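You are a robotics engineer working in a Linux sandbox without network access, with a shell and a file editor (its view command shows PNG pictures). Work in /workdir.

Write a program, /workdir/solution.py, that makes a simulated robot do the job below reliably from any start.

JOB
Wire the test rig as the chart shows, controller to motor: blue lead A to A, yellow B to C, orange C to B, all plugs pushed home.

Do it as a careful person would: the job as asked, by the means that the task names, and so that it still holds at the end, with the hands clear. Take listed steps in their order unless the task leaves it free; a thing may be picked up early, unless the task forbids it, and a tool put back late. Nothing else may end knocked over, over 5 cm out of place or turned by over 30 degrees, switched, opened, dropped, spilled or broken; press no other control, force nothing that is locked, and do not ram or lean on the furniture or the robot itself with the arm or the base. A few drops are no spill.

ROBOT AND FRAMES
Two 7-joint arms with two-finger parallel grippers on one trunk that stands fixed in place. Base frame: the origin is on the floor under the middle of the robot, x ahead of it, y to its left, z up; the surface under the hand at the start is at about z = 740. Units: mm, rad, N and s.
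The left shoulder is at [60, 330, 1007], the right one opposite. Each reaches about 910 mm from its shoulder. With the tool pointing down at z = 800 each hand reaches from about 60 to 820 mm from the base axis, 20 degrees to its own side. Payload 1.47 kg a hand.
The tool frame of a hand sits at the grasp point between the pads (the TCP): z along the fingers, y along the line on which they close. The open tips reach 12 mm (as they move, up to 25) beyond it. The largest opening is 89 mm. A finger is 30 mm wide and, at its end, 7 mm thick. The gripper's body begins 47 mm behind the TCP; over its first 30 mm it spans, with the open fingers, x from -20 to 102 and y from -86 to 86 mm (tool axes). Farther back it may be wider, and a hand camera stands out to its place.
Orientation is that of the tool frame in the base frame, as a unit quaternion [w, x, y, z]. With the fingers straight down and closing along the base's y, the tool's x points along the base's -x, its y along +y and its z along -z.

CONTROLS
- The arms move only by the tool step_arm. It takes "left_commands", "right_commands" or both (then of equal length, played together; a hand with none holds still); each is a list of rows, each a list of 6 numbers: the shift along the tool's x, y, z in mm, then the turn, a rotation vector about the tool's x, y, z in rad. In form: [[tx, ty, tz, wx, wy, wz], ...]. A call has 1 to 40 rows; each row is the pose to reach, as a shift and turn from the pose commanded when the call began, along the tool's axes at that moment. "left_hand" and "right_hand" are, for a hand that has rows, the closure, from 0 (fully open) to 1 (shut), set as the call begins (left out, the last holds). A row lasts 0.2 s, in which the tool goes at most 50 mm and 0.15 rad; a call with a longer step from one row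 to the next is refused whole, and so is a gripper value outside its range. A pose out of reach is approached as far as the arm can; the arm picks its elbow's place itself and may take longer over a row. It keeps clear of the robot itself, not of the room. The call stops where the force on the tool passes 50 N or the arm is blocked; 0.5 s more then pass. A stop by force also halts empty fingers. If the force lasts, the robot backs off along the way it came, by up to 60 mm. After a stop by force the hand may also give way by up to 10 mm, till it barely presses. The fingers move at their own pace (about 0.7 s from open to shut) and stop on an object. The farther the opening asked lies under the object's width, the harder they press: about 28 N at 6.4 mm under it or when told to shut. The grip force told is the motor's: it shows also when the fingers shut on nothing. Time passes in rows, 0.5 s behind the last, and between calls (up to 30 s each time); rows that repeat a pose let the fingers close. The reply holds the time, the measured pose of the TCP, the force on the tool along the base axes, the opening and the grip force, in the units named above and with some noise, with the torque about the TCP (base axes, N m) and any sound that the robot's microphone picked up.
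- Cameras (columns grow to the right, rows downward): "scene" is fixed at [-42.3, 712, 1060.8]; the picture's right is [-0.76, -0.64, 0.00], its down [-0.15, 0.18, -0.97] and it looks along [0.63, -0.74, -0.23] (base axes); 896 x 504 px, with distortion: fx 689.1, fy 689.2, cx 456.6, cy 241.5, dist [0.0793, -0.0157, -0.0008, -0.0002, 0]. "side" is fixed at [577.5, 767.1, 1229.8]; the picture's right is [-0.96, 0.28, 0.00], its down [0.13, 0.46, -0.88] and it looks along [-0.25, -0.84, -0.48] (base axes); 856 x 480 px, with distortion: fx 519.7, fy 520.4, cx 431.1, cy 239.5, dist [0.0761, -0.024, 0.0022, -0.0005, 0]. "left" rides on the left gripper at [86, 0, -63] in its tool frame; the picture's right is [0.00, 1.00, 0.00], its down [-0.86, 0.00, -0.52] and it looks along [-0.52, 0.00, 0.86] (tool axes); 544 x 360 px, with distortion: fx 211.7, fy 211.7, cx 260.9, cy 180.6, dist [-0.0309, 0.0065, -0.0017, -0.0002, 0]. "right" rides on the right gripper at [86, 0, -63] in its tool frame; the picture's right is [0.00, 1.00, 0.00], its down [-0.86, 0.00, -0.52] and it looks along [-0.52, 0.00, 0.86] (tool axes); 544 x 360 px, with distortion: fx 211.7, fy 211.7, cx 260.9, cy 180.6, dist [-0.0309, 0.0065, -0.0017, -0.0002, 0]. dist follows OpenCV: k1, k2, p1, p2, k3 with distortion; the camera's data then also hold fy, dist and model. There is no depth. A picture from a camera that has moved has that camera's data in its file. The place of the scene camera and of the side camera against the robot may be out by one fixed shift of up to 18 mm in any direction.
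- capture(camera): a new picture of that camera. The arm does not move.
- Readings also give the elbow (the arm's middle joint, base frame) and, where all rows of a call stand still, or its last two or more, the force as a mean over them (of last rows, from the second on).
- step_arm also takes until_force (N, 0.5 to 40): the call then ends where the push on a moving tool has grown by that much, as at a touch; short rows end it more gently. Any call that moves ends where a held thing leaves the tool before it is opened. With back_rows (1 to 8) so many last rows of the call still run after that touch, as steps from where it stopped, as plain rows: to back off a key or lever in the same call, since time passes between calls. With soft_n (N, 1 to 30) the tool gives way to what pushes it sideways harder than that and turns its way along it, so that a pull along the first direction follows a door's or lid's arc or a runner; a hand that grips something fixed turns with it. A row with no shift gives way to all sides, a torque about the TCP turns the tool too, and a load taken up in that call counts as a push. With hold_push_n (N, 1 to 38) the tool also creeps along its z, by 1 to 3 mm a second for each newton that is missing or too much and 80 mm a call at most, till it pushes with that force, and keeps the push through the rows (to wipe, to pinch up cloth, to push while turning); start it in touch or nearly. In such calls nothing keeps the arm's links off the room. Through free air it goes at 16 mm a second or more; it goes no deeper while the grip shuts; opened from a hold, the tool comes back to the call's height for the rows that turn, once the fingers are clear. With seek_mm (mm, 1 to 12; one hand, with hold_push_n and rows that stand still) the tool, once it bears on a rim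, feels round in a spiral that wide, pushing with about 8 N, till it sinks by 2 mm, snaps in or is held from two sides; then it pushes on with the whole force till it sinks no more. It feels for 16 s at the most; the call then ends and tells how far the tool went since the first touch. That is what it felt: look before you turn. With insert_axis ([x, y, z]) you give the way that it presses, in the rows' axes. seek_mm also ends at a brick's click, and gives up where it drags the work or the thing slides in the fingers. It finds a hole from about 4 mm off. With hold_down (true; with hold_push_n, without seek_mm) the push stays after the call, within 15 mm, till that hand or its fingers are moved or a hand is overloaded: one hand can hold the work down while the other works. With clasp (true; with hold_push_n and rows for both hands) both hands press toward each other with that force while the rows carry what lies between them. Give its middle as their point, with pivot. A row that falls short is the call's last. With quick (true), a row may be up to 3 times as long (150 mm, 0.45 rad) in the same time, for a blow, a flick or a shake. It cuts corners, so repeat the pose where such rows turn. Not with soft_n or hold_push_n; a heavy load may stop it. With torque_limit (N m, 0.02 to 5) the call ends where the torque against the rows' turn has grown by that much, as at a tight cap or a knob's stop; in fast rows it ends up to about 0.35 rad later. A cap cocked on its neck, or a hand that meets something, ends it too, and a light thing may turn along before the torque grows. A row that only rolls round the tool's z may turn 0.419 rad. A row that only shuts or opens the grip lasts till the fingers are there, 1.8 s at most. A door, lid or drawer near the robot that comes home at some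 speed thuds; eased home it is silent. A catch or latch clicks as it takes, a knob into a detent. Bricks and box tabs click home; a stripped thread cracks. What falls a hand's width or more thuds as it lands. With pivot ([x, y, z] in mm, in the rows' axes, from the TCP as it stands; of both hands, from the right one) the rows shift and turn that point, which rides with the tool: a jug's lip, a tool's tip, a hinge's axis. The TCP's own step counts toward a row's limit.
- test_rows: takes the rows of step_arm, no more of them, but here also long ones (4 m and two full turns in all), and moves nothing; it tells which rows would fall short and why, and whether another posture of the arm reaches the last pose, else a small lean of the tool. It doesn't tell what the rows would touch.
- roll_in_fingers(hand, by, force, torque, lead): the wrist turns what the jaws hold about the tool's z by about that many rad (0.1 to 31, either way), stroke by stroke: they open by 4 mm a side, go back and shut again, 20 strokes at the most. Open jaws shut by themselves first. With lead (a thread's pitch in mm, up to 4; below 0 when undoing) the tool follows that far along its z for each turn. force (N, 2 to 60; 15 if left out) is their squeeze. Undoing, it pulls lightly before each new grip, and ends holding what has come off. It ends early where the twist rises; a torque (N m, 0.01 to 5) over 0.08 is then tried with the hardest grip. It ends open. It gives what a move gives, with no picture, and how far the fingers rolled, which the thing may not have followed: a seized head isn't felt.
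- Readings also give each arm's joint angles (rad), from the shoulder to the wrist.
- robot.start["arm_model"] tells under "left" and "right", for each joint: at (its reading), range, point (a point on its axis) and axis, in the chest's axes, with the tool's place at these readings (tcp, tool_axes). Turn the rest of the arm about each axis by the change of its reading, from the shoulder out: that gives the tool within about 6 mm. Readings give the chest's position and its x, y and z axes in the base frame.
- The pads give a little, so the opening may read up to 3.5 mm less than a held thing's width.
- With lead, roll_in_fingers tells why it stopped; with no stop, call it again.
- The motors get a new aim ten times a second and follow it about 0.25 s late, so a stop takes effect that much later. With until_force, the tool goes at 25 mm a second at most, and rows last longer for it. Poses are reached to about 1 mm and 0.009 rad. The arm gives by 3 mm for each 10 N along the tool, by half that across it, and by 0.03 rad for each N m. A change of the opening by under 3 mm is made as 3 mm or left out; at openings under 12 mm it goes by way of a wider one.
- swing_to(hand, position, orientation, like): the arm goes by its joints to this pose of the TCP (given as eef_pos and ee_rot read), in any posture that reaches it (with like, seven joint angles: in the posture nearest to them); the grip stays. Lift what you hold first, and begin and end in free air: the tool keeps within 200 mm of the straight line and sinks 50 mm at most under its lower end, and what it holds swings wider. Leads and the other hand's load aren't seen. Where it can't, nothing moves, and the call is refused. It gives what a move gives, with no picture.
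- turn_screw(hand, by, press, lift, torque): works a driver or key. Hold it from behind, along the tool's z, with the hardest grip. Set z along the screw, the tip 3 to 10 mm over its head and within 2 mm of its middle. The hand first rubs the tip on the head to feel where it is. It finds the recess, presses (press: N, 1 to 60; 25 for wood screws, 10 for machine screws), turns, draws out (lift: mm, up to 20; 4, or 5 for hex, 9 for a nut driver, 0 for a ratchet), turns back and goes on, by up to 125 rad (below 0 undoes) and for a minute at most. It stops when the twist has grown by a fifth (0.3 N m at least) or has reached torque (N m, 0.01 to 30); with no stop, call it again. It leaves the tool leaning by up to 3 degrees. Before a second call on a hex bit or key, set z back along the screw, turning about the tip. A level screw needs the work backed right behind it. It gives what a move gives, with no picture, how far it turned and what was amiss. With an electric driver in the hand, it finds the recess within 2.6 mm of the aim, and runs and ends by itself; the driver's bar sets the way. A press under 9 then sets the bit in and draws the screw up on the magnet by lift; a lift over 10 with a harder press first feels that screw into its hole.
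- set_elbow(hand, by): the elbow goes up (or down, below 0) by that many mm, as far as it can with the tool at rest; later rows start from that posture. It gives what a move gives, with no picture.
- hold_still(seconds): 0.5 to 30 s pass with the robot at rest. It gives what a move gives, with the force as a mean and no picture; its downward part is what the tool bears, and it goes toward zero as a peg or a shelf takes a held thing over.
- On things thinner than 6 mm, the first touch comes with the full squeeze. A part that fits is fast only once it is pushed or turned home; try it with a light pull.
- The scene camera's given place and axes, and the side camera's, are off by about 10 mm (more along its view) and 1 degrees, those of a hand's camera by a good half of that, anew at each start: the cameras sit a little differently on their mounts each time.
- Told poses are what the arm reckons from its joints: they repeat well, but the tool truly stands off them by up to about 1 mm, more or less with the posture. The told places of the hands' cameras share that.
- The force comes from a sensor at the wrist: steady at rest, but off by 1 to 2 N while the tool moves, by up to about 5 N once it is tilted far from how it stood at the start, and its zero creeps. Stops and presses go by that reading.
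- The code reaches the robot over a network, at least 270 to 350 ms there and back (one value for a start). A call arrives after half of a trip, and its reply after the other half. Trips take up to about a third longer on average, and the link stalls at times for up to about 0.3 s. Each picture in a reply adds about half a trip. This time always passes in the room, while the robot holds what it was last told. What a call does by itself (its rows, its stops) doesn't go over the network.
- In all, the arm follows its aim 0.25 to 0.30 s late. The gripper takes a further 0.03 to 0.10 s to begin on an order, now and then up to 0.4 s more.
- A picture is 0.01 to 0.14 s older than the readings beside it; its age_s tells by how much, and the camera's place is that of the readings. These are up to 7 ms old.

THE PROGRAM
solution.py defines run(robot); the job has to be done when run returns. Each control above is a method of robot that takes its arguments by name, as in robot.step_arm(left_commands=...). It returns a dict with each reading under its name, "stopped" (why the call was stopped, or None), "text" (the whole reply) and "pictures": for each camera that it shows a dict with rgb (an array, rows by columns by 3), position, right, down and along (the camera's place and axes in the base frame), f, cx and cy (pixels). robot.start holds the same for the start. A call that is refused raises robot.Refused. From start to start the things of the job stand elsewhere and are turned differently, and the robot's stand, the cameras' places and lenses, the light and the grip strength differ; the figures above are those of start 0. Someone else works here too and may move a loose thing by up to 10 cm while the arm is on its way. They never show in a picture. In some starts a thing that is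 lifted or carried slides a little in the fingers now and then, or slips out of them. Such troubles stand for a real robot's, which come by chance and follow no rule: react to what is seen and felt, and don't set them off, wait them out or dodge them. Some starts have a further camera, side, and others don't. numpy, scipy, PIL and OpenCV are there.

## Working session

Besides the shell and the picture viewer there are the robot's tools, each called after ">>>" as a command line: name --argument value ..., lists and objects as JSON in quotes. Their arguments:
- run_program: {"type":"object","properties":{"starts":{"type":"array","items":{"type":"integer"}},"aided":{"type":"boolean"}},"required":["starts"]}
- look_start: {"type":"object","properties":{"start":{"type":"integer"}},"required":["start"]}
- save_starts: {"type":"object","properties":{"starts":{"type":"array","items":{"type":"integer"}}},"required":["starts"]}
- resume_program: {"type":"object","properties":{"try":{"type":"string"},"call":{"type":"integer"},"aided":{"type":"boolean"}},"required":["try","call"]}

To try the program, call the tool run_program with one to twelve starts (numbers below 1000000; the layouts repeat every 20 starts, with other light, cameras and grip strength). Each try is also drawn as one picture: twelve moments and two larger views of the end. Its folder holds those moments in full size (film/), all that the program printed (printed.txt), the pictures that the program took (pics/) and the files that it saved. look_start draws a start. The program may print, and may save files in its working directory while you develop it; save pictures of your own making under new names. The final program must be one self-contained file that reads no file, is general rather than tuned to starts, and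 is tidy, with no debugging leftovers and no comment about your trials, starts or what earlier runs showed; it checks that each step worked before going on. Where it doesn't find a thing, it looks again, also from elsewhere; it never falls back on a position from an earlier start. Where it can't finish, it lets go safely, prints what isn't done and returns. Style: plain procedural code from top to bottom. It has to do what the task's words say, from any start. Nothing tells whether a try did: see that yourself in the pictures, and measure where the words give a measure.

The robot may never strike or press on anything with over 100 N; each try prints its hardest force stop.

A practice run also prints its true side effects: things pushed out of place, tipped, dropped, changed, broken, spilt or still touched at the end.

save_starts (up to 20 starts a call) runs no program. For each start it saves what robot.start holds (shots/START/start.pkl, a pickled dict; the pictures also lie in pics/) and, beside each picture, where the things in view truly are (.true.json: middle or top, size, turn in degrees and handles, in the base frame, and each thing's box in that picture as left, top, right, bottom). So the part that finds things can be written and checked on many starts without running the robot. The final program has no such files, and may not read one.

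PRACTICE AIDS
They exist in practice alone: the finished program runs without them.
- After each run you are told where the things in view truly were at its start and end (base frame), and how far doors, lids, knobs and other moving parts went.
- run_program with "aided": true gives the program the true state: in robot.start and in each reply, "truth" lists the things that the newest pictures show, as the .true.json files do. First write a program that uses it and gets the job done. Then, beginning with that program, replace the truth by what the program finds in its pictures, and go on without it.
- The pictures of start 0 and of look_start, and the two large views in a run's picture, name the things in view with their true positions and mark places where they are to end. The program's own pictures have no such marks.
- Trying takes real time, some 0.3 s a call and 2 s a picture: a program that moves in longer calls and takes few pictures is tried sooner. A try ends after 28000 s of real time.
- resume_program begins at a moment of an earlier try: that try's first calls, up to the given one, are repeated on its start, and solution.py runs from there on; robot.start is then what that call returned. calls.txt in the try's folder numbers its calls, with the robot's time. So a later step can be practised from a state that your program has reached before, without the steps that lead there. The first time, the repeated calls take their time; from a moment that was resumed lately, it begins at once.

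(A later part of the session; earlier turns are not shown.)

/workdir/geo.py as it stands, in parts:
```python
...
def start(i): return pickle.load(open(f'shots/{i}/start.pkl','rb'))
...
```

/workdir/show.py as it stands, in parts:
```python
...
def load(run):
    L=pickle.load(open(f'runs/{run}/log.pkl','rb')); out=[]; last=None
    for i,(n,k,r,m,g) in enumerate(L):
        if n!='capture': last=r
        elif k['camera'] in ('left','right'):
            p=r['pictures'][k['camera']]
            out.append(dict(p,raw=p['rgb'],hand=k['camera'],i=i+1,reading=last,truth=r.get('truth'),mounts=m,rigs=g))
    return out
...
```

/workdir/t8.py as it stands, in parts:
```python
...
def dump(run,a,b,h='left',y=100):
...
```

```bash
cd /workdir; cat t8.py; cat show.py; ls runs; ls runs/007_* | head -30; du -sh runs/*
```

```text
from show import *
def dump(run,a,b,h='left',y=100):
    L=pickle.load(open(f'runs/{run}/log.pkl','rb'))
    for i in range(a,b):
        n,k,r,m,g=L[i-1]
        if n=='capture':
            if r.get('truth'): print(i,'  truth',[(local(g,np.array(t['centre']))-[0,y,0],round(wrap(t['yaw']+90-g[3]),1),t['tilt']-90) for t in r['truth'] if 'bullet' in t['name'] and t['centre'][2]>765])
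            continue
        state['reading']=r; T=tool(h); R=rotation(h); z=np.r_[0,0,0,g[3]]
        print(i,local(g,T)-[0,y,0],'yaw %.2f pitch %.2f roll %.2f'%(T[3]-g[3],np.degrees(R[2,0]),np.degrees(R[2,1])),'F',local(z,np.array(r[h+'_ft_force'])).round(1),'M',local(z,np.array(r[h+'_torque'])),r.get('heard') or '')
if __name__=='__main__':
    dump('007_start0',46,73); print(); dump('007_start2',47,60)
    ims=[]
    for run in ('007_start0','007_start10','007_start2'):
        P=[p for p in load(run) if 55<p['i']<130]
        for p in P[:3]:
            p=use(p); state['rig']=p['rigs']; L=find_letters(p,p['rigs'],14); rig=fit_rig([(p,L)],p['rigs'],p['mounts']['left'],1e-4)[0]
            q,m=fit_plug([p],'blue',np.r_[place(rig,-15,100),rig[3]],[3,1,0.7,2,2])
            ims.append(crop(p,place(rig,-18,100),45,4,q,'%.1f'%local(rig,q)[0]))
    save('v/a.png',grid(ims,3))
from geo import *
import sys,time
exec(open('p1_base.py').read()); exec(open('p2_see.py').read())
def note(*a): pass
def load(run):
    L=pickle.load(open(f'runs/{run}/log.pkl','rb')); out=[]; last=None
    for i,(n,k,r,m,g) in enumerate(L):
        if n!='capture': last=r
        elif k['camera'] in ('left','right'):
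            p=r['pictures'][k['camera']]
            out.append(dict(p,raw=p['rgb'],hand=k['camera'],i=i+1,reading=last,truth=r.get('truth'),mounts=m,rigs=g))
    return out
def use(p):
    state['mount']=p['mounts']; state['reading']=p['reading']
    return dict(p,rgb=balanced(p['raw']))
def crop(p,X,half=45,z=5,pose=None,txt=''):
    u,v=project(p,X); u=int(np.clip(u,0,543));v=int(np.clip(v,0,359))
    im=np.pad(p['raw'],((300,300),(300,300),(0,0)))[v+300-half:v+300+half,u+300-half:u+300+half]
    im=cv2.resize(im,None,fx=z,fy=z,interpolation=cv2.INTER_CUBIC); cv2.putText(im,str(p['i'])+' '+txt,(5,20),0,.55,(255,0,0),2)
    if pose is not None:
        for s in outline(p,pose[None],.5):
            for q in s[0]: cv2.circle(im,tuple(int(w) for w in (q-[u-half,v-half]+.5)*z),1,(0,255,0),-1)
    return im
002_start0
003_start0
004_start0
005_start0
005_start1
005_start10
006_start0
007_start0
007_start10
007_start2
runs/007_start0:
calls.txt
film
film.png
log.pkl
pics
printed.txt
solution.py

runs/007_start10:
calls.txt
film
film.png
log.pkl
pics
printed.txt
solution.py

runs/007_start2:
calls.txt
film
film.png
log.pkl
pics
printed.txt
solution.py
23M	runs/002_start0
26M	runs/003_start0
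71M	runs/004_start0
71M	runs/005_start0
70M	runs/005_start1
72M	runs/005_start10
39M	runs/006_start0
318M	runs/007_start0
354M	runs/007_start10
294M	runs/007_start2
```

```bash
cd /workdir; for r in runs/005_* runs/006_* runs/007_*; do echo == $r; grep -E "PUSH|probe|SEEK|reach|seat|hand " $r/printed.txt | head -32 | cut -c1-200; done
```

```text
== runs/005_start0
     gripped t 65.8 inhand [ 6.93  0.49 19.89] yaw 0.4 tilt 90 gap 12.0 27.8
     lifted t 68.1 inhand [ 7.94 -0.   19.98] yaw 0.4 tilt 90 gap 12.0 27.9
     before t 74.4 inhand [ 7.42  0.1  19.5 ] yaw -0.4 tilt 90 gap 12.0 27.6
     watched t 79.4 inhand [ 7.57  0.29 19.59] yaw -0.4 tilt 90 gap 12.0 27.8
     pushed t 91.4 inhand [ 6.57 -0.5  19.04] yaw 0.5 tilt 91 gap 12.0 27.8
     gripped t 119.2 inhand [ 6.71 -0.14 20.1 ] yaw 0.2 tilt 90 gap 12.5 27.7
     lifted t 121.5 inhand [ 6.31  0.56 19.7 ] yaw 0.2 tilt 90 gap 12.0 28.0
     before t 129.2 inhand [ 7.01  0.1  19.7 ] yaw 0.4 tilt 91 gap 12.0 28.2
     watched t 134.1 inhand [ 7.13  0.29 19.8 ] yaw 0.4 tilt 91 gap 12.0 28.3
     pushed t 143.3 inhand [ 7.2   0.21 19.3 ] yaw -0.1 tilt 90 gap 12.0 28.3
     gripped t 173.9 inhand [ 6.55  0.64 19.81] yaw -0.3 tilt 90 gap 12.0 27.9
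     lifted t 176.1 inhand [ 6.71 -0.35 18.9 ] yaw -0.3 tilt 92 gap 12.0 27.9
     before t 183.4 inhand [ 7.16 -0.14 19.21] yaw 0.3 tilt 92 gap 12.0 28.3
     watched t 188.3 inhand [ 7.27  0.05 19.31] yaw 0.3 tilt 92 gap 12.0 27.8
     pushed t 196.9 inhand [ 6.49 -0.23 19.04] yaw 0.6 tilt 90 gap 12.0 28.0
     gripped t 225.6 inhand [ 9.24 -0.32 19.76] yaw -0.1 tilt 90 gap 12.7 27.5
     lifted t 227.9 inhand [ 8.98 -0.51 19.96] yaw -0.1 tilt 90 gap 12.7 27.4
     before t 236.5 inhand [ 9.32  0.02 19.  ] yaw -0.4 tilt 90 gap 12.7 27.4
     watched t 241.3 inhand [ 9.43  0.12 19.1 ] yaw -0.4 tilt 90 gap 12.7 28.0
     pushed t 250.7 inhand [ 8.8   0.2  19.38] yaw 0.7 tilt 90 gap 12.7 27.6
     gripped t 281.4 inhand [ 7.66  0.19 20.1 ] yaw 0.1 tilt 90 gap 12.0 27.4
     lifted t 283.8 inhand [ 8.29  0.7  20.3 ] yaw 0.1 tilt 90 gap 12.0 27.7
     before t 291.2 inhand [ 7.94 -0.59 20.22] yaw -0.2 tilt 90 gap 12.0 27.5
     watched t 296.8 inhand [ 7.92 -0.79 20.22] yaw 0.8 tilt 90 gap 12.0 27.7
     pushed t 305.3 inhand [ 7.79 -0.4  19.82] yaw -0.1 tilt 90 gap 12.0 28.4
     gripped t 334.3 inhand [ 6.94 -0.2  20.17] yaw 0.2 tilt 90 gap 12.7 28.0
     lifted t 336.9 inhand [ 6.88  0.09 19.69] yaw 0.3 tilt 90 gap 12.7 28.1
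     before t 345.0 inhand [ 7.29 -0.34 19.6 ] yaw -0.6 tilt 90 gap 12.7 28.0
     watched t 349.7 inhand [ 7.29 -0.44 19.8 ] yaw -0.6 tilt 90 gap 12.7 28.1
     pushed t 358.8 inhand [ 6.82 -0.5  19.62] yaw -0.6 tilt 90 gap 12.7 27.8
== runs/005_start1
     gripped t 64.3 inhand [ 7.11  0.22 19.95] yaw -0.1 tilt 90 gap 12.1 28.1
     lifted t 66.4 inhand [ 7.02 -0.06 20.15] yaw -0.1 tilt 90 gap 12.1 27.5
     before t 72.8 inhand [ 7.04  0.19 20.43] yaw 0.2 tilt 90 gap 12.1 27.5
     watched t 77.7 inhand [ 6.25  0.43 19.52] yaw 0.2 tilt 90 gap 12.1 27.7
     pushed t 83.4 inhand [ 7.34 -0.51 20.04] yaw 0.6 tilt 90 gap 12.1 27.9
     gripped t 111.0 inhand [ 6.8  -0.62 19.21] yaw -1.0 tilt 93 gap 12.8 27.7
     lifted t 113.2 inhand [ 6.28  0.13 19.91] yaw -1.0 tilt 93 gap 12.8 28.4
     before t 121.1 inhand [ 6.5  -0.9  19.89] yaw -0.4 tilt 93 gap 12.8 27.8
     watched t 125.9 inhand [ 6.7  -0.8  19.99] yaw -0.6 tilt 93 gap 12.3 27.6
     pushed t 134.4 inhand [ 6.34 -0.43 19.65] yaw 0.6 tilt 89 gap 12.1 28.1
     gripped t 164.7 inhand [ 6.14  0.52 20.38] yaw -0.2 tilt 90 gap 12.1 28.0
     lifted t 166.9 inhand [ 6.01 -0.25 20.8 ] yaw -0.2 tilt 90 gap 12.1 27.8
     before t 174.3 inhand [ 6.22 -0.55 20.39] yaw 0.2 tilt 90 gap 12.1 27.9
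     watched t 179.2 inhand [ 5.93 -0.33 20.39] yaw 0.2 tilt 90 gap 12.1 27.4
     pushed t 187.5 inhand [ 6.23 -0.51 19.85] yaw 0.4 tilt 91 gap 12.1 28.2
     gripped t 215.1 inhand [ 6.98 -0.11 18.19] yaw -1.7 tilt 95 gap 12.8 28.2
     lifted t 217.5 inhand [ 6.45 -0.57 18.69] yaw -0.7 tilt 95 gap 12.8 27.7
     before t 225.8 inhand [ 7.09 -0.38 17.9 ] yaw -0.9 tilt 95 gap 12.3 27.6
     watched t 230.7 inhand [ 7.1  -0.28 18.  ] yaw -0.9 tilt 95 gap 12.3 27.8
     pushed t 242.6 inhand [ 6.34 -0.42 18.08] yaw 0.4 tilt 91 gap 12.1 28.2
     gripped t 273.4 inhand [ 6.98  0.21 19.88] yaw 0.0 tilt 90 gap 12.1 27.7
     lifted t 275.6 inhand [ 7.23 -0.32 19.99] yaw 0.0 tilt 90 gap 12.1 27.9
     before t 283.2 inhand [ 6.97 -0.57 19.14] yaw -0.3 tilt 90 gap 12.1 27.5
     watched t 287.9 inhand [ 7.07 -0.49 19.24] yaw -0.2 tilt 90 gap 12.1 27.7
     pushed t 307.2 inhand [ 4.32 -0.04 18.11] yaw -0.4 tilt 97 gap 12.1 27.6
     gripped t 335.9 inhand [ 7.62 -0.42 19.71] yaw 0.3 tilt 90 gap 12.3 27.8
     lifted t 338.4 inhand [ 6.92 -0.06 19.31] yaw 0.3 tilt 90 gap 12.3 28.2
     before t 346.6 inhand [ 7.67 -0.27 19.17] yaw -0.4 tilt 90 gap 12.3 28.4
     watched t 351.3 inhand [ 7.87 -0.42 19.07] yaw -0.4 tilt 90 gap 12.3 28.3
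     pushed t 369.3 inhand [ 6.63 -0.76 18.99] yaw 0.5 tilt 91 gap 12.1 27.8
== runs/005_start10
     gripped t 59.8 inhand [ 6.98 -0.25 20.3 ] yaw -0.1 tilt 90 gap 12.0 28.0
     lifted t 61.8 inhand [ 6.58 -0.34 20.4 ] yaw -0.1 tilt 90 gap 12.0 28.3
     before t 68.5 inhand [ 6.82 -0.28 19.76] yaw -0.0 tilt 90 gap 12.0 28.1
     watched t 73.0 inhand [ 6.92 -0.08 19.76] yaw -0.0 tilt 90 gap 12.0 28.2
     pushed t 81.2 inhand [ 7.13 -0.24 19.96] yaw -0.3 tilt 90 gap 12.0 27.5
     gripped t 106.9 inhand [ 8.11 -0.48 20.3 ] yaw -0.3 tilt 90 gap 12.4 28.2
     lifted t 108.9 inhand [ 7.71  0.13 19.9 ] yaw -0.3 tilt 90 gap 12.4 27.5
     before t 116.4 inhand [ 7.82 -0.46 18.  ] yaw 2.2 tilt 104 gap 12.4 27.7
     watched t 121.0 inhand [ 7.92 -0.46 18.2 ] yaw 1.2 tilt 104 gap 12.4 27.7
     pushed t 137.6 inhand [ 2.07 -0.03 14.23] yaw -0.1 tilt 136 gap 12.0 27.7
     gripped t 166.9 inhand [ 6.52  0.12 20.22] yaw 0.1 tilt 90 gap 12.0 27.8
     lifted t 169.0 inhand [ 6.48 -0.02 20.32] yaw 0.1 tilt 90 gap 12.0 27.6
     before t 176.2 inhand [ 6.56  0.24 19.81] yaw -0.4 tilt 90 gap 12.0 28.2
     watched t 180.6 inhand [ 6.66  0.14 19.91] yaw -0.4 tilt 90 gap 12.0 27.9
     pushed t 196.3 inhand [ 5.47  0.11 19.1 ] yaw 0.6 tilt 92 gap 12.0 27.8
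     gripped t 223.1 inhand [ 7.01 -0.51 20.25] yaw 0.2 tilt 90 gap 12.0 28.1
     lifted t 225.3 inhand [ 7.11 -0.98 20.16] yaw 0.1 tilt 90 gap 12.0 27.7
     before t 233.9 inhand [ 7.72 -0.54 20.  ] yaw -0.4 tilt 90 gap 12.0 28.0
     watched t 238.3 inhand [ 7.81 -0.43 20.  ] yaw -0.4 tilt 90 gap 12.0 27.8
     pushed t 250.7 inhand [ 7.52  0.13 20.46] yaw -0.1 tilt 90 gap 12.0 27.7
     gripped t 280.1 inhand [ 5.75  0.28 19.72] yaw 0.0 tilt 90 gap 12.0 27.9
     lifted t 282.2 inhand [ 5.91  0.39 20.02] yaw 0.1 tilt 90 gap 12.0 28.1
     before t 288.8 inhand [ 6.64  0.05 21.89] yaw -0.3 tilt 109 gap 12.0 28.2
     watched t 293.5 inhand [ 6.94  0.15 21.99] yaw -0.3 tilt 109 gap 12.0 27.1
     pushed t 306.1 inhand [ 6.42 -0.24 21.74] yaw -0.3 tilt 108 gap 12.0 28.1
     gripped t 331.5 inhand [ 6.64  0.34 14.63] yaw 0.1 tilt 96 gap 12.0 28.3
     lifted t 333.7 inhand [ 6.54 -0.13 15.43] yaw 0.1 tilt 96 gap 12.0 27.6
     before t 337.9 inhand [ 6.66  0.08 14.57] yaw -0.3 tilt 95 gap 12.0 28.1
     watched t 342.5 inhand [ 6.63  0.18 14.89] yaw -0.3 tilt 95 gap 12.0 27.7
     pushed t 356.9 inhand [ 6.59  0.38 14.97] yaw 0.1 tilt 94 gap 12.0 28.1
== runs/006_start0
  88.4 hand gripped [  7.75  -0.7  -20.25] pitch 1.59 match 0.44 gap 12.0 | TRUE [  8.8   -0.35 -19.8 ] 0
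  97.6 hand before [  7.55  -0.84 -20.89] pitch 0.4 match 0.71 gap 12.0 | TRUE [  8.7    0.26 -19.8 ] 0
 117.4 SEEK off (0, 0) -> [ 6.39  0.74 -1.18] [-15.1, 2.3, 5.9] 17.6
 123.5 PUSH controller A 6.4:16 6.7:18 8.9:16 10.3:16 True
 123.5 hand pushed [  3.06  -0.83 -19.44] pitch 11.04 match 0.44 gap 12.0 | TRUE [  7.24  -0.41 -19.5 ] 0
 147.2 hand gripped [  9.34  -0.6  -19.68] pitch -1.68 match 0.35 gap 12.7 | TRUE [  8.96  -0.48 -18.9 ] 0
 158.0 hand before [  6.55  -0.81 -20.96] pitch -0.92 match 0.76 gap 12.5 | TRUE [  9.12  -0.04 -18.9 ] 0
 166.3 SEEK off (3, 0) -> [ 2.82 -0.24 -1.13] [0.2, -0.4, 0.1] 6.1
 181.5 PUSH motor A 2.8:-0 2.9:3 2.9:6 3.0:8 3.1:11 3.3:11 3.6:13 4.3:15 4.4:16 7.4:13 True
 181.5 hand pushed [  8.15  -0.46 -20.26] pitch -5.62 match 0.41 gap 12.5 | TRUE [  9.11   0.12 -19.3 ] -3
 205.9 hand gripped [  7.3   -0.4  -20.86] pitch 2.52 match 0.48 gap 12.0 | TRUE [  8.81   0.46 -20.  ] 0
 216.1 hand before [  4.6   -0.66 -19.59] pitch 3.36 match 0.5 gap 12.0 | TRUE [  8.94  -0.36 -18.8 ] 13
 229.0 SEEK off (0, 0) -> [-1.2  -0.39 -4.28] [-1.0, 0.1, -0.7] 10.7
 253.5 PUSH controller B -1.2:4 -1.2:6 -1.1:9 -1.1:9 -1.1:12 -0.9:14 -0.3:16 -0.1:16 0.2:18 0.8:20 1.1:19 1.3:21 1.6:24 1.9:24 3.0:24 4.6:22 False
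 253.5 hand pushed [ 13.74   0.24 -21.16] pitch 26.66 match 0.37 gap 12.0 | TRUE [  5.64  -0.44 -16.3 ] 25
 278.9 hand gripped [  7.58   0.45 -21.42] pitch 0.05 match 0.51 gap 12.5 | TRUE [ 10.57   0.24 -19.8 ] 0
 290.6 hand before [ 12.26   0.44 -22.49] pitch 32.46 match 0.41 gap 12.0 | TRUE [ 10.18   0.68 -24.5 ] 29
== runs/007_start0
  90.5 hand left [  5.03  -0.84 -21.14] pitch -0.42 match 0.72 gap 12.0 | TRUE [  7.41   0.1  -20.4 ] 0
  95.9 reach 2.29
  97.2 hand left [  6.99  -0.7  -18.92] pitch 2.63 match 0.7 gap 12.0 | TRUE [  7.41   0.1  -20.4 ] 0
 101.4 probe [-0.14  0.09  0.09]
 108.7 SEEK [ 5.81 -0.37  0.69]
 133.4 PUSH 5.8:-0 5.9:6 6.0:12 6.3:15 6.7:17 6.8:19 7.0:20 7.1:21 7.3:23 8.1:26 8.2:27 9.9:26 9.9:29 12.3:25 13.7:24 14.7:26 False [-24.6, 6.9, 7.7]
 140.1 seat controller A [-5.32 -0.58 -0.84] match 0.61
 168.5 PUSH 4.9:-0 5.0:6 5.1:14 5.2:15 5.2:17 5.4:19 5.5:21 5.9:23 6.2:25 6.3:26 6.5:28 7.3:30 10.8:24 10.8:26 17.7:14 False [-13.6, 5.7, 1.0]
 175.2 seat controller A [-5.02 -0.54 -0.72] match 0.6
 202.2 PUSH 5.2:0 5.2:5 5.4:13 5.4:15 5.5:16 5.6:18 5.6:21 7.5:19 9.6:18 9.6:19 11.2:18 13.4:16 13.4:20 16.2:17 False [-15.8, 7.4, 6.5]
 208.8 seat controller A [-4.94 -0.69 -0.79] match 0.6
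 235.7 PUSH 4.9:-0 4.9:6 5.0:11 5.1:14 5.2:17 5.3:19 5.8:21 11.1:13 11.2:15 11.2:18 11.3:20 11.4:22 14.7:18 16.7:17 False [-15.7, 8.3, 6.1]
 242.4 seat controller A [-4.7  -0.73 -0.79] match 0.61
 262.9 PUSH 5.8:1 5.9:5 6.1:13 6.2:16 6.3:19 6.5:21 6.6:21 8.8:19 8.9:22 15.3:12 False [-10.7, 6.6, 4.2]
 779.2 hand left [  4.37  -0.97 -20.74] pitch 1.64 match 0.72 gap 12.0 | TRUE [  7.74  -0.17 -17.9 ] 5
 784.3 reach 4.07
 785.6 hand left [  8.12  -0.73 -16.47] pitch 6.31 match 0.66 gap 12.0 | TRUE [  7.74  -0.17 -17.9 ] 5
 789.4 probe [-0.29 -0.59  0.15]
 796.6 SEEK [ 4.85 -0.23  2.15]
 819.5 PUSH 4.9:-1 5.0:7 5.0:10 5.1:12 5.2:15 5.3:16 5.6:20 5.8:21 6.0:22 6.2:24 8.3:23 8.4:24 12.9:16 12.9:20 13.0:22 16.0:20 False [-17.8, 9.8, 6.8]
 826.7 seat controller B [-6.22 -0.75  0.53] match 0.68
 857.9 PUSH 4.1:-0 4.2:8 4.3:10 4.5:13 4.6:16 4.8:17 5.1:19 5.4:22 5.6:22 5.6:24 8.7:21 8.8:24 14.0:15 14.1:17 14.1:20 14.2:23 False [-17.1, 11.0, 6.9]
 864.7 seat controller B [-5.51 -0.66  0.51] match 0.66
 892.9 PUSH 4.9:-1 4.9:4 5.0:11 5.1:14 5.2:17 5.5:18 5.6:20 5.9:22 6.4:24 9.3:20 9.3:21 11.9:19 13.8:19 13.8:22 15.9:21 False [-17.5, 13.3, 7.5]
 899.6 seat controller B [-5.33 -0.74  0.47] match 0.66
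 926.6 PUSH 5.4:-1 5.4:6 5.5:11 5.6:14 5.8:17 6.1:19 6.4:22 6.7:23 9.1:20 9.2:22 12.0:19 12.1:22 13.9:21 15.7:20 False [-16.3, 12.5, 7.3]
 933.4 seat controller B [-4.97 -0.49  0.65] match 0.66
 961.8 PUSH 5.3:-1 5.3:4 5.5:11 5.7:14 5.8:17 6.0:19 6.3:21 6.5:23 8.9:20 8.9:22 9.1:25 12.2:21 14.1:20 14.2:23 17.2:20 False [-16.0, 13.5, 7.3]
1069.1 hand left [ 12.78   1.59 -20.84] pitch 17.13 match 0.42 gap 12.5 | TRUE [  4.61   2.67 -34.9 ] -72
1106.5 hand left [  3.44  -0.7  -20.48] pitch -4.15 match 0.68 gap 12.5 | TRUE [  6.42   0.03 -17.9 ] -3
1111.7 reach 3.61
1113.0 hand left [  6.56  -0.48 -17.07] pitch 0.2 match 0.61 gap 12.5 | TRUE [  6.42   0.03 -17.9 ] -3
== runs/007_start10
  88.1 hand left [  6.8   -0.57 -21.14] pitch 0.59 match 0.71 gap 12.0 | TRUE [  8.01   0.24 -20.2 ] 0
  93.0 reach 2.15
  94.2 hand left [  8.72  -0.47 -19.38] pitch 2.33 match 0.7 gap 12.0 | TRUE [  8.01   0.24 -20.2 ] 0
  97.7 probe [1.47 0.19 0.8 ]
 115.8 SEEK [ 9.75 -0.11  2.8 ]
 125.5 PUSH 9.8:0 9.9:7 9.9:13 10.0:15 11.6:15 12.1:16 12.1:17 13.3:18 True [-18.1, 4.6, 6.7]
 131.7 seat controller A [-3.9   0.86 -1.  ] match 0.47
 159.0 PUSH 6.9:-0 7.0:6 7.0:11 7.1:13 7.2:17 7.5:18 7.8:19 7.9:21 8.1:25 8.2:27 8.4:28 10.2:27 10.3:28 13.1:27 13.1:28 16.6:25 False [-25.4, 6.9, 8.4]
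 165.2 seat controller A [-2.92 -0.31 -1.06] match 0.4
 185.4 PUSH 7.7:-0 7.8:6 7.9:11 8.0:13 8.2:17 8.2:19 9.9:18 11.9:17 11.9:19 13.7:17 15.8:17 False [-16.9, 6.6, 8.4]
 191.6 seat controller A [-2.71 -0.53 -0.97] match 0.42
 211.9 PUSH 7.4:-0 7.5:6 7.7:13 7.8:15 7.9:17 8.1:19 9.4:18 11.4:17 13.1:18 13.1:19 15.6:18 False [-18.0, 8.2, 7.4]
 218.2 seat controller A [-2.74 -0.38 -0.94] match 0.43
 238.4 PUSH 8.0:-1 8.1:6 8.2:10 8.4:15 8.6:18 8.7:20 10.6:18 12.4:17 12.4:19 14.3:17 15.4:19 False [-18.3, 7.7, 9.2]
 700.9 hand left [  8.09  -0.11 -21.72] pitch 31.27 match 0.35 gap 12.0 | TRUE [  8.19   0.45 -20.9 ] 30
 737.8 hand left [  5.89  -0.45 -20.94] pitch -0.59 match 0.71 gap 12.4 | TRUE [  6.82   0.07 -20.8 ] -2
 743.1 reach 0.84
 744.3 hand left [  6.63  -0.41 -20.32] pitch 0.32 match 0.7 gap 12.4 | TRUE [  6.82   0.07 -20.8 ] -2
 748.1 probe [ 0.23 -0.27 -0.46]
 758.8 SEEK [9.91 1.24 0.44]
 758.8 PUSH 9.9:1 True [-0.6, -0.2, 1.1]
 764.5 seat controller B [-3.8   0.58  0.04] match 0.67
 789.0 PUSH 6.5:0 6.6:8 6.8:9 8.2:9 8.2:12 8.3:14 8.5:15 8.6:18 9.0:22 11.5:18 11.5:22 13.4:20 13.4:22 16.4:18 False [-17.4, 7.1, 5.2]
 795.4 seat controller B [-2.5  -0.28 -0.2 ] match 0.67
 815.8 PUSH 7.9:-0 8.0:6 8.2:14 8.5:16 8.6:18 8.6:20 8.7:22 11.8:19 11.8:22 13.3:21 15.8:19 False [-17.7, 9.7, 8.0]
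 822.0 seat controller B [-2.59 -0.3  -0.1 ] match 0.69
 843.6 PUSH 8.2:-0 8.3:7 8.4:9 8.6:11 8.6:13 8.7:16 8.8:21 8.9:24 10.9:20 10.9:22 12.9:23 15.2:20 False [-18.4, 10.1, 9.3]
 849.4 seat controller B [-2.77 -0.11 -0.11] match 0.69
 869.6 PUSH 8.1:-1 8.2:7 8.4:14 8.5:16 8.6:18 8.6:20 8.4:23 11.2:21 11.3:23 13.1:21 15.6:19 False [-17.8, 9.6, 7.9]
1330.8 hand right [  6.6   -1.23 -21.28] pitch 0.37 match 0.73 gap 12.0 | TRUE [  7.3   -0.34 -19.6 ] 0
1335.9 reach 2.29
1337.1 hand right [  8.61  -1.17 -19.27] pitch 2.64 match 0.7 gap 12.0 | TRUE [  7.3   -0.34 -19.6 ] 0
== runs/007_start2
  87.5 hand left [  6.29  -0.46 -21.64] pitch 0.33 match 0.74 gap 12.1 | TRUE [  7.91   1.54 -20.3 ] 0
  92.7 reach 2.43
  94.0 hand left [  8.43  -0.48 -19.49] pitch 3.05 match 0.71 gap 12.1 | TRUE [  7.91   1.54 -20.3 ] 0
  97.8 probe [-0.06 -0.83 -1.37]
 103.2 SEEK [ 6.37 -0.41  2.33]
 109.1 PUSH 6.4:1 6.5:7 7.3:11 7.9:14 11.2:10 True [-9.4, 3.0, 3.9]
 115.2 seat controller A [-3.77 -0.23 -0.86] match 0.48
 145.0 PUSH 6.2:0 6.3:8 6.4:9 6.6:11 6.6:14 6.7:17 6.8:18 6.9:20 7.0:23 7.1:23 7.4:26 7.8:30 8.0:30 8.5:31 12.6:27 12.7:30 False [-25.3, 8.4, 9.1]
 151.1 seat controller A [-3.02 -0.32 -0.98] match 0.43
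 174.9 PUSH 7.3:-0 7.5:7 7.6:9 7.8:11 7.9:14 7.9:15 8.0:18 10.2:18 10.2:20 10.2:22 13.2:17 13.2:20 15.6:19 False [-18.1, 6.8, 8.0]
 181.3 seat controller A [-2.47 -0.47 -0.93] match 0.48
 205.3 PUSH 7.7:0 7.8:5 8.1:12 8.1:14 8.2:17 8.2:19 8.2:22 10.4:20 12.4:19 12.4:21 14.9:19 14.9:20 18.3:17 False [-16.2, 7.2, 7.0]
 211.7 seat controller A [-2.37 -0.72 -1.05] match 0.48
 235.7 PUSH 7.8:0 7.9:8 8.0:10 8.2:12 8.3:14 8.4:17 8.5:20 8.6:23 12.2:18 12.2:20 13.9:19 14.0:21 16.5:19 False [-18.1, 8.7, 8.2]
 717.7 hand left [  7.17  -0.45 -21.43] pitch 0.31 match 0.71 gap 12.1 | TRUE [  7.91   1.23 -20.1 ] 0
 722.9 reach 1.59
 724.2 hand left [  8.59  -0.45 -20.08] pitch 1.83 match 0.69 gap 12.1 | TRUE [  7.91   1.23 -20.1 ] 0
 727.8 probe [0.8  0.15 0.54]
 735.6 SEEK [ 6.99 -0.23  1.04]
 744.4 PUSH 7.0:1 7.1:8 7.2:10 7.2:13 7.5:14 9.4:14 10.9:13 True [-12.4, 5.5, 5.6]
 750.3 seat controller B [-3.62 -0.08 -0.26] match 0.62
 775.6 PUSH 6.9:0 7.0:6 7.4:13 7.4:14 7.3:19 7.4:22 7.5:24 11.7:17 11.7:19 11.7:21 11.8:24 14.7:22 14.7:24 18.0:19 False [-17.6, 11.0, 7.4]
 782.0 seat controller B [-2.29 -0.49  0.04] match 0.69
 805.8 PUSH 8.4:-1 8.5:6 8.6:11 8.8:14 8.9:16 9.0:19 9.1:24 9.3:25 12.3:22 12.3:24 14.3:22 14.4:24 17.6:21 False [-19.2, 11.0, 8.6]
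 812.2 seat controller B [-2.42 -0.46  0.12] match 0.7
 833.3 PUSH 7.7:-0 7.8:7 8.2:14 8.3:16 8.3:20 8.4:23 8.4:24 12.7:19 12.8:22 12.8:23 17.0:16 False [-14.0, 9.9, 6.6]
 840.1 seat controller B [-2.06 -0.54  0.03] match 0.69
 861.3 PUSH 8.0:-0 8.1:7 8.3:13 8.5:15 8.5:18 8.7:21 8.8:25 10.5:24 12.5:21 12.5:24 15.6:21 False [-18.0, 12.3, 9.3]
1297.2 hand right [  6.58  -0.52 -20.29] pitch 2.03 match 0.78 gap 12.1 | TRUE [  5.63  -0.71 -19.2 ] 1
1302.3 reach 1.84
1303.6 hand right [  8.29  -0.57 -18.49] pitch 3.61 match 0.77 gap 12.1 | TRUE [  5.63  -0.71 -19.2 ] 1
1307.5 probe [-0.02  0.41  0.64]
```

```bash
cd /workdir; python -c "
from t8 import *
np.set_printoptions(precision=2,suppress=True,linewidth=200)
dump('007_start0',42,72); print(); dump('007_start2',44,58)
import pickle
L=pickle.load(open('runs/007_start2/log.pkl','rb'))
for i in range(44,52): print(i+1,L[i][2]['text'][-300:] if False else [l for l in L[i][2]['text'].split('\n') if not l.startswith(('left_','right_','chest'))])
"
```

```text
42 [-54.44   0.59  20.22] yaw 0.33 pitch 0.00 roll 0.00 F [-0.2 -0.3 -0.1] M [ 0.05 -0.02  0.  ] 
43   truth [(array([-47.04,   0.73,  -0.18]), np.float64(0.4), 0)]
44 [-34.32   0.66  34.85] yaw -0.21 pitch 0.00 roll 0.00 F [-0.2 -0.2 -0.1] M [ 0.03 -0.03  0.  ] 
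45 [-30.61   0.68  34.75] yaw -0.21 pitch 0.00 roll 0.00 F [-0.9 -0.1  0.1] M [ 0.03 -0.01  0.01] 
46 [-35.24   1.    35.35] yaw -0.21 pitch 0.00 roll 0.00 F [-0.1 -0.2 -0.2] M [ 0.04 -0.02  0.01] 
47 [-34.5    0.35  17.45] yaw 0.25 pitch 0.00 roll 0.00 F [ 0.  -0.2  0. ] M [0.02 0.02 0.01] 
48 [-30.41   0.6   17.95] yaw 0.25 pitch 0.00 roll 0.00 F [-0.1 -0.1 -0.1] M [0.01 0.   0.01] 
49 [-24.46  -0.05  18.55] yaw 0.60 pitch -0.82 roll -0.67 F [ 0.2 -0.5 -0.9] M [ 0.04  0.01 -0.01] 
50 [-24.36  -0.04  18.65] yaw 0.60 pitch -1.05 roll -0.78 F [-5.9  0.8  3.2] M [0.06 0.01 0.04] 
51 [-24.26  -0.03  18.75] yaw 0.61 pitch -1.29 roll -1.00 F [-11.9   2.    5.9] M [0.08 0.04 0.06] 
52 [-23.95  -0.12  18.75] yaw 0.61 pitch -1.40 roll -1.00 F [-15.1   2.4   7. ] M [0.09 0.07 0.09] 
53 [-23.56   0.01  18.45] yaw 0.50 pitch -1.63 roll -1.10 F [-17.2   2.7   7.8] M [0.11 0.11 0.1 ] 
54 [-23.47   0.11  18.35] yaw 0.38 pitch -1.75 roll -1.10 F [-18.7   2.1   8.4] M [0.08 0.16 0.09] 
55 [-23.26   0.03  18.05] yaw 0.38 pitch -1.86 roll -1.10 F [-20.5   2.1   9. ] M [0.11 0.22 0.09] 
56 [-23.16   0.03  17.45] yaw 0.50 pitch -2.10 roll -1.21 F [-21.3   3.    8.8] M [0.12 0.25 0.11] 
57 [-22.96   0.04  17.15] yaw 0.39 pitch -2.33 roll -1.20 F [-23.3   3.3   9.6] M [0.12 0.31 0.12] 
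58 [-22.15  -0.21  16.95] yaw 0.39 pitch -2.56 roll -1.31 F [-25.6   3.8  10.3] M [0.1  0.38 0.16] 
59 [-22.05  -0.1   16.75] yaw 0.28 pitch -2.67 roll -1.19 F [-26.9   2.9  10.3] M [0.1  0.43 0.13] 
60 [-20.37   0.2   16.15] yaw 0.17 pitch -2.90 roll -1.29 F [-26.3   3.4   9.6] M [0.12 0.56 0.08] 
61 [-20.37   0.2   16.15] yaw 0.28 pitch -2.90 roll -1.29 F [-28.5   4.4  11.2] M [0.12 0.54 0.11] 
62 [-17.99   0.65  16.05] yaw 0.17 pitch -2.90 roll -1.29 F [-24.8   4.2   7.5] M [0.1  0.55 0.05] 
63 [-16.61   1.03  15.75] yaw 0.28 pitch -2.79 roll -1.30 F [-24.5   3.8   7.4] M [0.13 0.5  0.07] 
64 [-15.6    0.89  15.55] yaw 0.28 pitch -2.79 roll -1.30 F [-25.6   3.9   7.8] M [0.13 0.49 0.08] 
65 [-13.42   1.22  15.45] yaw 0.29 pitch -2.90 roll -1.41 F [-25.    5.4   7.7] M [0.12 0.52 0.05] 
66 [-13.62   1.21  15.55] yaw 0.49 pitch -2.09 roll -0.86 F [-6.1  1.5 -1.2] M [0.03 0.48 0.01] 
67 [-13.62   1.21  15.55] yaw 0.50 pitch -2.32 roll -0.97 F [-0.1 -0.1 -0.2] M [ 0.02 -0.01  0.02] 
68 [-10.35   0.31  72.55] yaw 0.60 pitch -0.82 roll -0.55 F [ 0.  -0.1  0. ] M [0.01 0.01 0.02] 
69 [-71.77   0.4   70.65] yaw 0.14 pitch -0.11 roll 0.12 F [-0.1 -0.3 -0.1] M [0.05 0.   0.01] 
70   truth [(array([-10.8 ,   1.08,  -1.35]), np.float64(0.5), 3)]
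71 [-24.89  -0.27  54.84] yaw -0.02 pitch -0.01 roll -0.23 F [-0.1 -0.2 -0.2] M [ 0.03 -0.01  0.02] 

44 [-36.54   0.76  34.58] yaw 0.10 pitch -0.01 roll -0.34 F [-0.2  0.2 -0.6] M [-0.04 -0.03  0.  ] 
45 [-32.02   0.58  33.78] yaw 0.10 pitch -0.01 roll -0.23 F [-0.6  0.2 -0.3] M [-0.06 -0.   -0.01] 
46 [-36.56   1.06  34.58] yaw 0.10 pitch -0.01 roll -0.23 F [-0.2  0.4 -0.4] M [-0.06 -0.03  0.  ] 
47 [-36.     0.2   17.88] yaw -0.36 pitch -0.22 roll 0.35 F [-0.2  0.2 -0.3] M [-0.04 -0.02  0.  ] 
48 [-31.76  -0.21  16.88] yaw -0.36 pitch -0.56 roll 0.37 F [-0.8  0.  -0.3] M [-0.03 -0.06  0.  ] 
49 [-25.33  -0.36  20.58] yaw 0.68 pitch -1.51 roll -0.53 F [-1.2  0.7 -0.3] M [-0.06 -0.01  0.  ] 
50 [-25.23  -0.35  20.68] yaw 0.57 pitch -1.85 roll -0.63 F [-6.7  1.6  3.1] M [-0.06 -0.    0.03] 
51 [-24.44  -0.3   20.68] yaw 0.57 pitch -1.97 roll -0.63 F [-11.4   2.6   4.9] M [-0.01  0.02  0.07] 
52 [-23.84  -0.25  20.48] yaw 0.58 pitch -2.09 roll -0.85 F [-13.6   3.9   6.3] M [0.01 0.04 0.1 ] 
53 [-20.54  -0.12  20.58] yaw 0.57 pitch -1.86 roll -0.75 F [-9.6  2.3  3.9] M [0.03 0.01 0.06] snap
54 [-20.65  -0.03  20.38] yaw 0.57 pitch -1.62 roll -0.52 F [-3.3 -0.1  0.1] M [ 0.   -0.07 -0.01] 
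55 [-19.73  -0.17  19.98] yaw 0.57 pitch -1.62 roll -0.52 F [-0.1  0.5 -0.1] M [-0.07 -0.02  0.  ] 
56 [-20.06   0.21  70.18] yaw 0.57 pitch -1.62 roll -0.52 F [-0.2  0.3 -0.2] M [-0.07 -0.03  0.  ] 
57 [-71.34  -0.47  70.08] yaw 0.10 pitch 0.23 roll -0.01 F [-0.1  0.5 -0.2] M [-0.08 -0.02 -0.01] 
45 ['time_s: 92.7', "left joints allow a turn about the tool's z of: [4.189, -2.618]", "stopped in row 8 (left hand): the force on the tool changed by as much as was asked; the commanded pose now lies on the row's line, as far along as the tool got"]
46 ['time_s: 94.0', "left joints allow a turn about the tool's z of: [4.189, -2.618]"]
47 ['time_s: 95.4', "left joints allow a turn about the tool's z of: [4.189, -3.316]"]
48 ['time_s: 97.8', "left joints allow a turn about the tool's z of: [4.189, -3.316]", "stopped in row 8 (left hand): the force on the tool changed by as much as was asked; the commanded pose now lies on the row's line, as far along as the tool got"]
49 ['time_s: 103.2', "left joints allow a turn about the tool's z of: [4.189, -3.316]", 'the left tool went since the first touch: [6.5, -0.2, 3.5]', 'stopped in row 3 (left hand): it sank and bears again, or is held from two sides; the commanded pose is now the measured one']
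50 ['time_s: 104.7', "left joints allow a turn about the tool's z of: [4.189, -3.316]"]
51 ['time_s: 106.2', "left joints allow a turn about the tool's z of: [4.189, -3.316]"]
52 ['time_s: 107.7', "left joints allow a turn about the tool's z of: [4.189, -3.316]"]
```

```bash
cd /workdir; python -c "
import pickle,pprint
s=pickle.load(open('shots/0/start.pkl','rb'))
pprint.pprint(s['arm_model'],width=200)
print(s.keys())
"; grep -n "until_force" -B6 -A8 runs/005_start0/solution.py | sed -n 1,120p | grep -n "14\|21\|28" ; grep -E "push|snap" runs/005_start1/printed.txt | cut -c1-220 | head -50
```

```text
{'left': {'at': [0.69499, -0.24853, -0.24278, 2.04169, -0.06109, 1.34233, -2.66826],
          'axis': [[0.0, 0.0, -1.0], [0.6404, 0.7681, 0.0], [0.1889, -0.1575, -0.9693], [0.4427, 0.8947, -0.0591], [-0.8669, 0.4439, 0.2269], [0.4559, 0.8901, 0.0003], [0.0003, -0.0005, 1.0]],
          'point': [[60.0, 330.0, 0.0], [60.0, 330.0, 0.0], [4.6, 376.2, 284.0], [50.7, 354.2, 296.5], [365.3, 198.4, 294.1], [365.3, 198.4, 294.1], [432.9, 163.8, 197.1]],
          'range': [[-3.05433, 3.05433], [-2.02458, 2.05949], [-3.05433, 3.05433], [-0.05236, 3.15905], [-3.05433, 3.05433], [-1.65806, 3.10669], [-3.05433, 3.05433]],
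          'slides': [False, False, False, False, False, False, False],
          'tcp': [432.9, 163.8, 47.3],
          'tool_axes': [[-1.0, 0.0001, 0.0003], [0.0001, 1.0, 0.0005], [-0.0003, 0.0005, -1.0]]},
 'right': {'at': [1.42227, -0.53494, -0.83392, 2.10173, -0.39078, 1.42995, -2.42199],
           'axis': [[0.0, 0.0, 1.0], [-0.989, 0.1479, 0.0], [-0.0754, -0.5042, 0.8603], [-0.5704, 0.7294, 0.3776], [0.7435, 0.6539, -0.1401], [-0.6604, 0.7509, 0.0004], [-0.0001, 0.0005, -1.0]],
           'point': [[60.0, -330.0, 0.0], [60.0, -330.0, 0.0], [37.9, -477.7, 252.1], [80.8, -453.5, 270.0], [362.5, -245.1, 293.0], [362.5, -245.1, 293.0], [419.6, -194.8, 196.0]],
           'range': [[-3.05433, 3.05433], [-2.02458, 2.05949], [-3.05433, 3.05433], [-0.05236, 3.15905], [-3.05433, 3.05433], [-1.65806, 3.10669], [-3.05433, 3.05433]],
           'slides': [False, False, False, False, False, False, False],
           'tcp': [419.6, -194.8, 46.2],
           'tool_axes': [[-1.0, -0.0017, 0.0001], [-0.0017, 1.0, 0.0005], [-0.0001, 0.0005, -1.0]]}}
dict_keys(['stopped', 'text', 'time_s', 'left_eef_pos', 'left_ee_rot', 'left_ft_force', 'left_torque', 'left_finger_gap', 'left_finger_force', 'left_joint angles', 'left_elbow', 'right_eef_pos', 'right_ee_rot', 'right_ft_force', 'right_torque', 'right_finger_gap', 'right_finger_force', 'right_joint angles', 'right_elbow', 'chest position', 'chest axes', 'pictures', 'arm_model'])
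13:210-            shift(robot, hand, UP * (830 - pose(hand)[0][2]), stride=20)
14:211-            look(robot, hand); inhand(robot, hand, colour, "lifted")
15:212-            y = SOCKET_Y[end]
16:213-            p = pose(hand)[0]
21:227-            move(robot, hand, on_rig(rig, -28 - off[0], y, off[2] if abs(off[2] - 20) > 1.5 else 20), rig[3] + 180)
22:228-            snap = False
23:229-            for force in (14, 21, 28, 35, 40):
   [47 step_arm t=83.4] ['heard: snap']
     push 14 x -20.0 y 0.5 z 19.9 [-3.1, 1.6, 1.5] True
     pushed t 83.4 inhand [ 7.34 -0.51 20.04] yaw 0.6 tilt 90 gap 12.1 27.9
     push 14 x -25.0 y 0.3 z 19.8 [-0.6, 0.2, 0.8] False
   [77 step_arm t=134.4] ['heard: snap']
     push 21 x -19.7 y 0.1 z 19.5 [-2.2, 1.5, 0.7] True
     pushed t 134.4 inhand [ 6.34 -0.43 19.65] yaw 0.6 tilt 89 gap 12.1 28.1
     push 14 x -22.4 y 0.3 z 20.3 [0.5, -0.1, 0.3] False
   [108 step_arm t=187.5] ['heard: snap']
     push 21 x -19.2 y 0.3 z 19.7 [-0.5, 0.0, -0.1] True
     pushed t 187.5 inhand [ 6.23 -0.51 19.85] yaw 0.4 tilt 91 gap 12.1 28.2
     push 14 x -24.6 y 0.2 z 17.5 [-1.7, -0.3, -0.1] False
     push 21 x -21.4 y 0.1 z 17.5 [3.8, -1.3, -2.4] False
   [139 step_arm t=242.6] ['heard: snap']
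     push 28 x -19.3 y -0.0 z 18.0 [0.8, -0.4, -1.2] True
     pushed t 242.6 inhand [ 6.34 -0.42 18.08] yaw 0.4 tilt 91 gap 12.1 28.2
     push 14 x -30.3 y 0.9 z 19.4 [-1.3, 0.5, -0.5] False
     push 21 x -29.9 y 0.6 z 20.3 [-2.3, 0.8, -0.6] False
     push 28 x -29.4 y 1.7 z 19.3 [-2.6, -0.1, 0.8] False
     push 35 x -9.7 y -0.8 z 14.6 [-16.5, -4.7, 0.9] False
     push 40 x 4.3 y -2.5 z 15.5 [-17.3, -8.2, 3.4] False
     pushed t 307.2 inhand [ 4.32 -0.04 18.11] yaw -0.4 tilt 97 gap 12.1 27.6
     push 14 x -21.2 y 0.2 z 20.7 [-2.0, -0.2, 0.7] False
     push 21 x -20.8 y 1.6 z 21.3 [-0.6, 0.2, 0.5] False
     push 28 x -14.0 y 5.2 z 21.3 [-15.2, -1.2, 5.5] False
     push 35 x -4.0 y 7.5 z 22.0 [-21.2, -0.6, 6.9] False
     push 40 x 7.3 y 6.7 z 20.4 [-13.8, 3.4, 2.2] False
     pushed t 369.3 inhand [ 6.63 -0.76 18.99] yaw 0.5 tilt 91 gap 12.1 27.8
```

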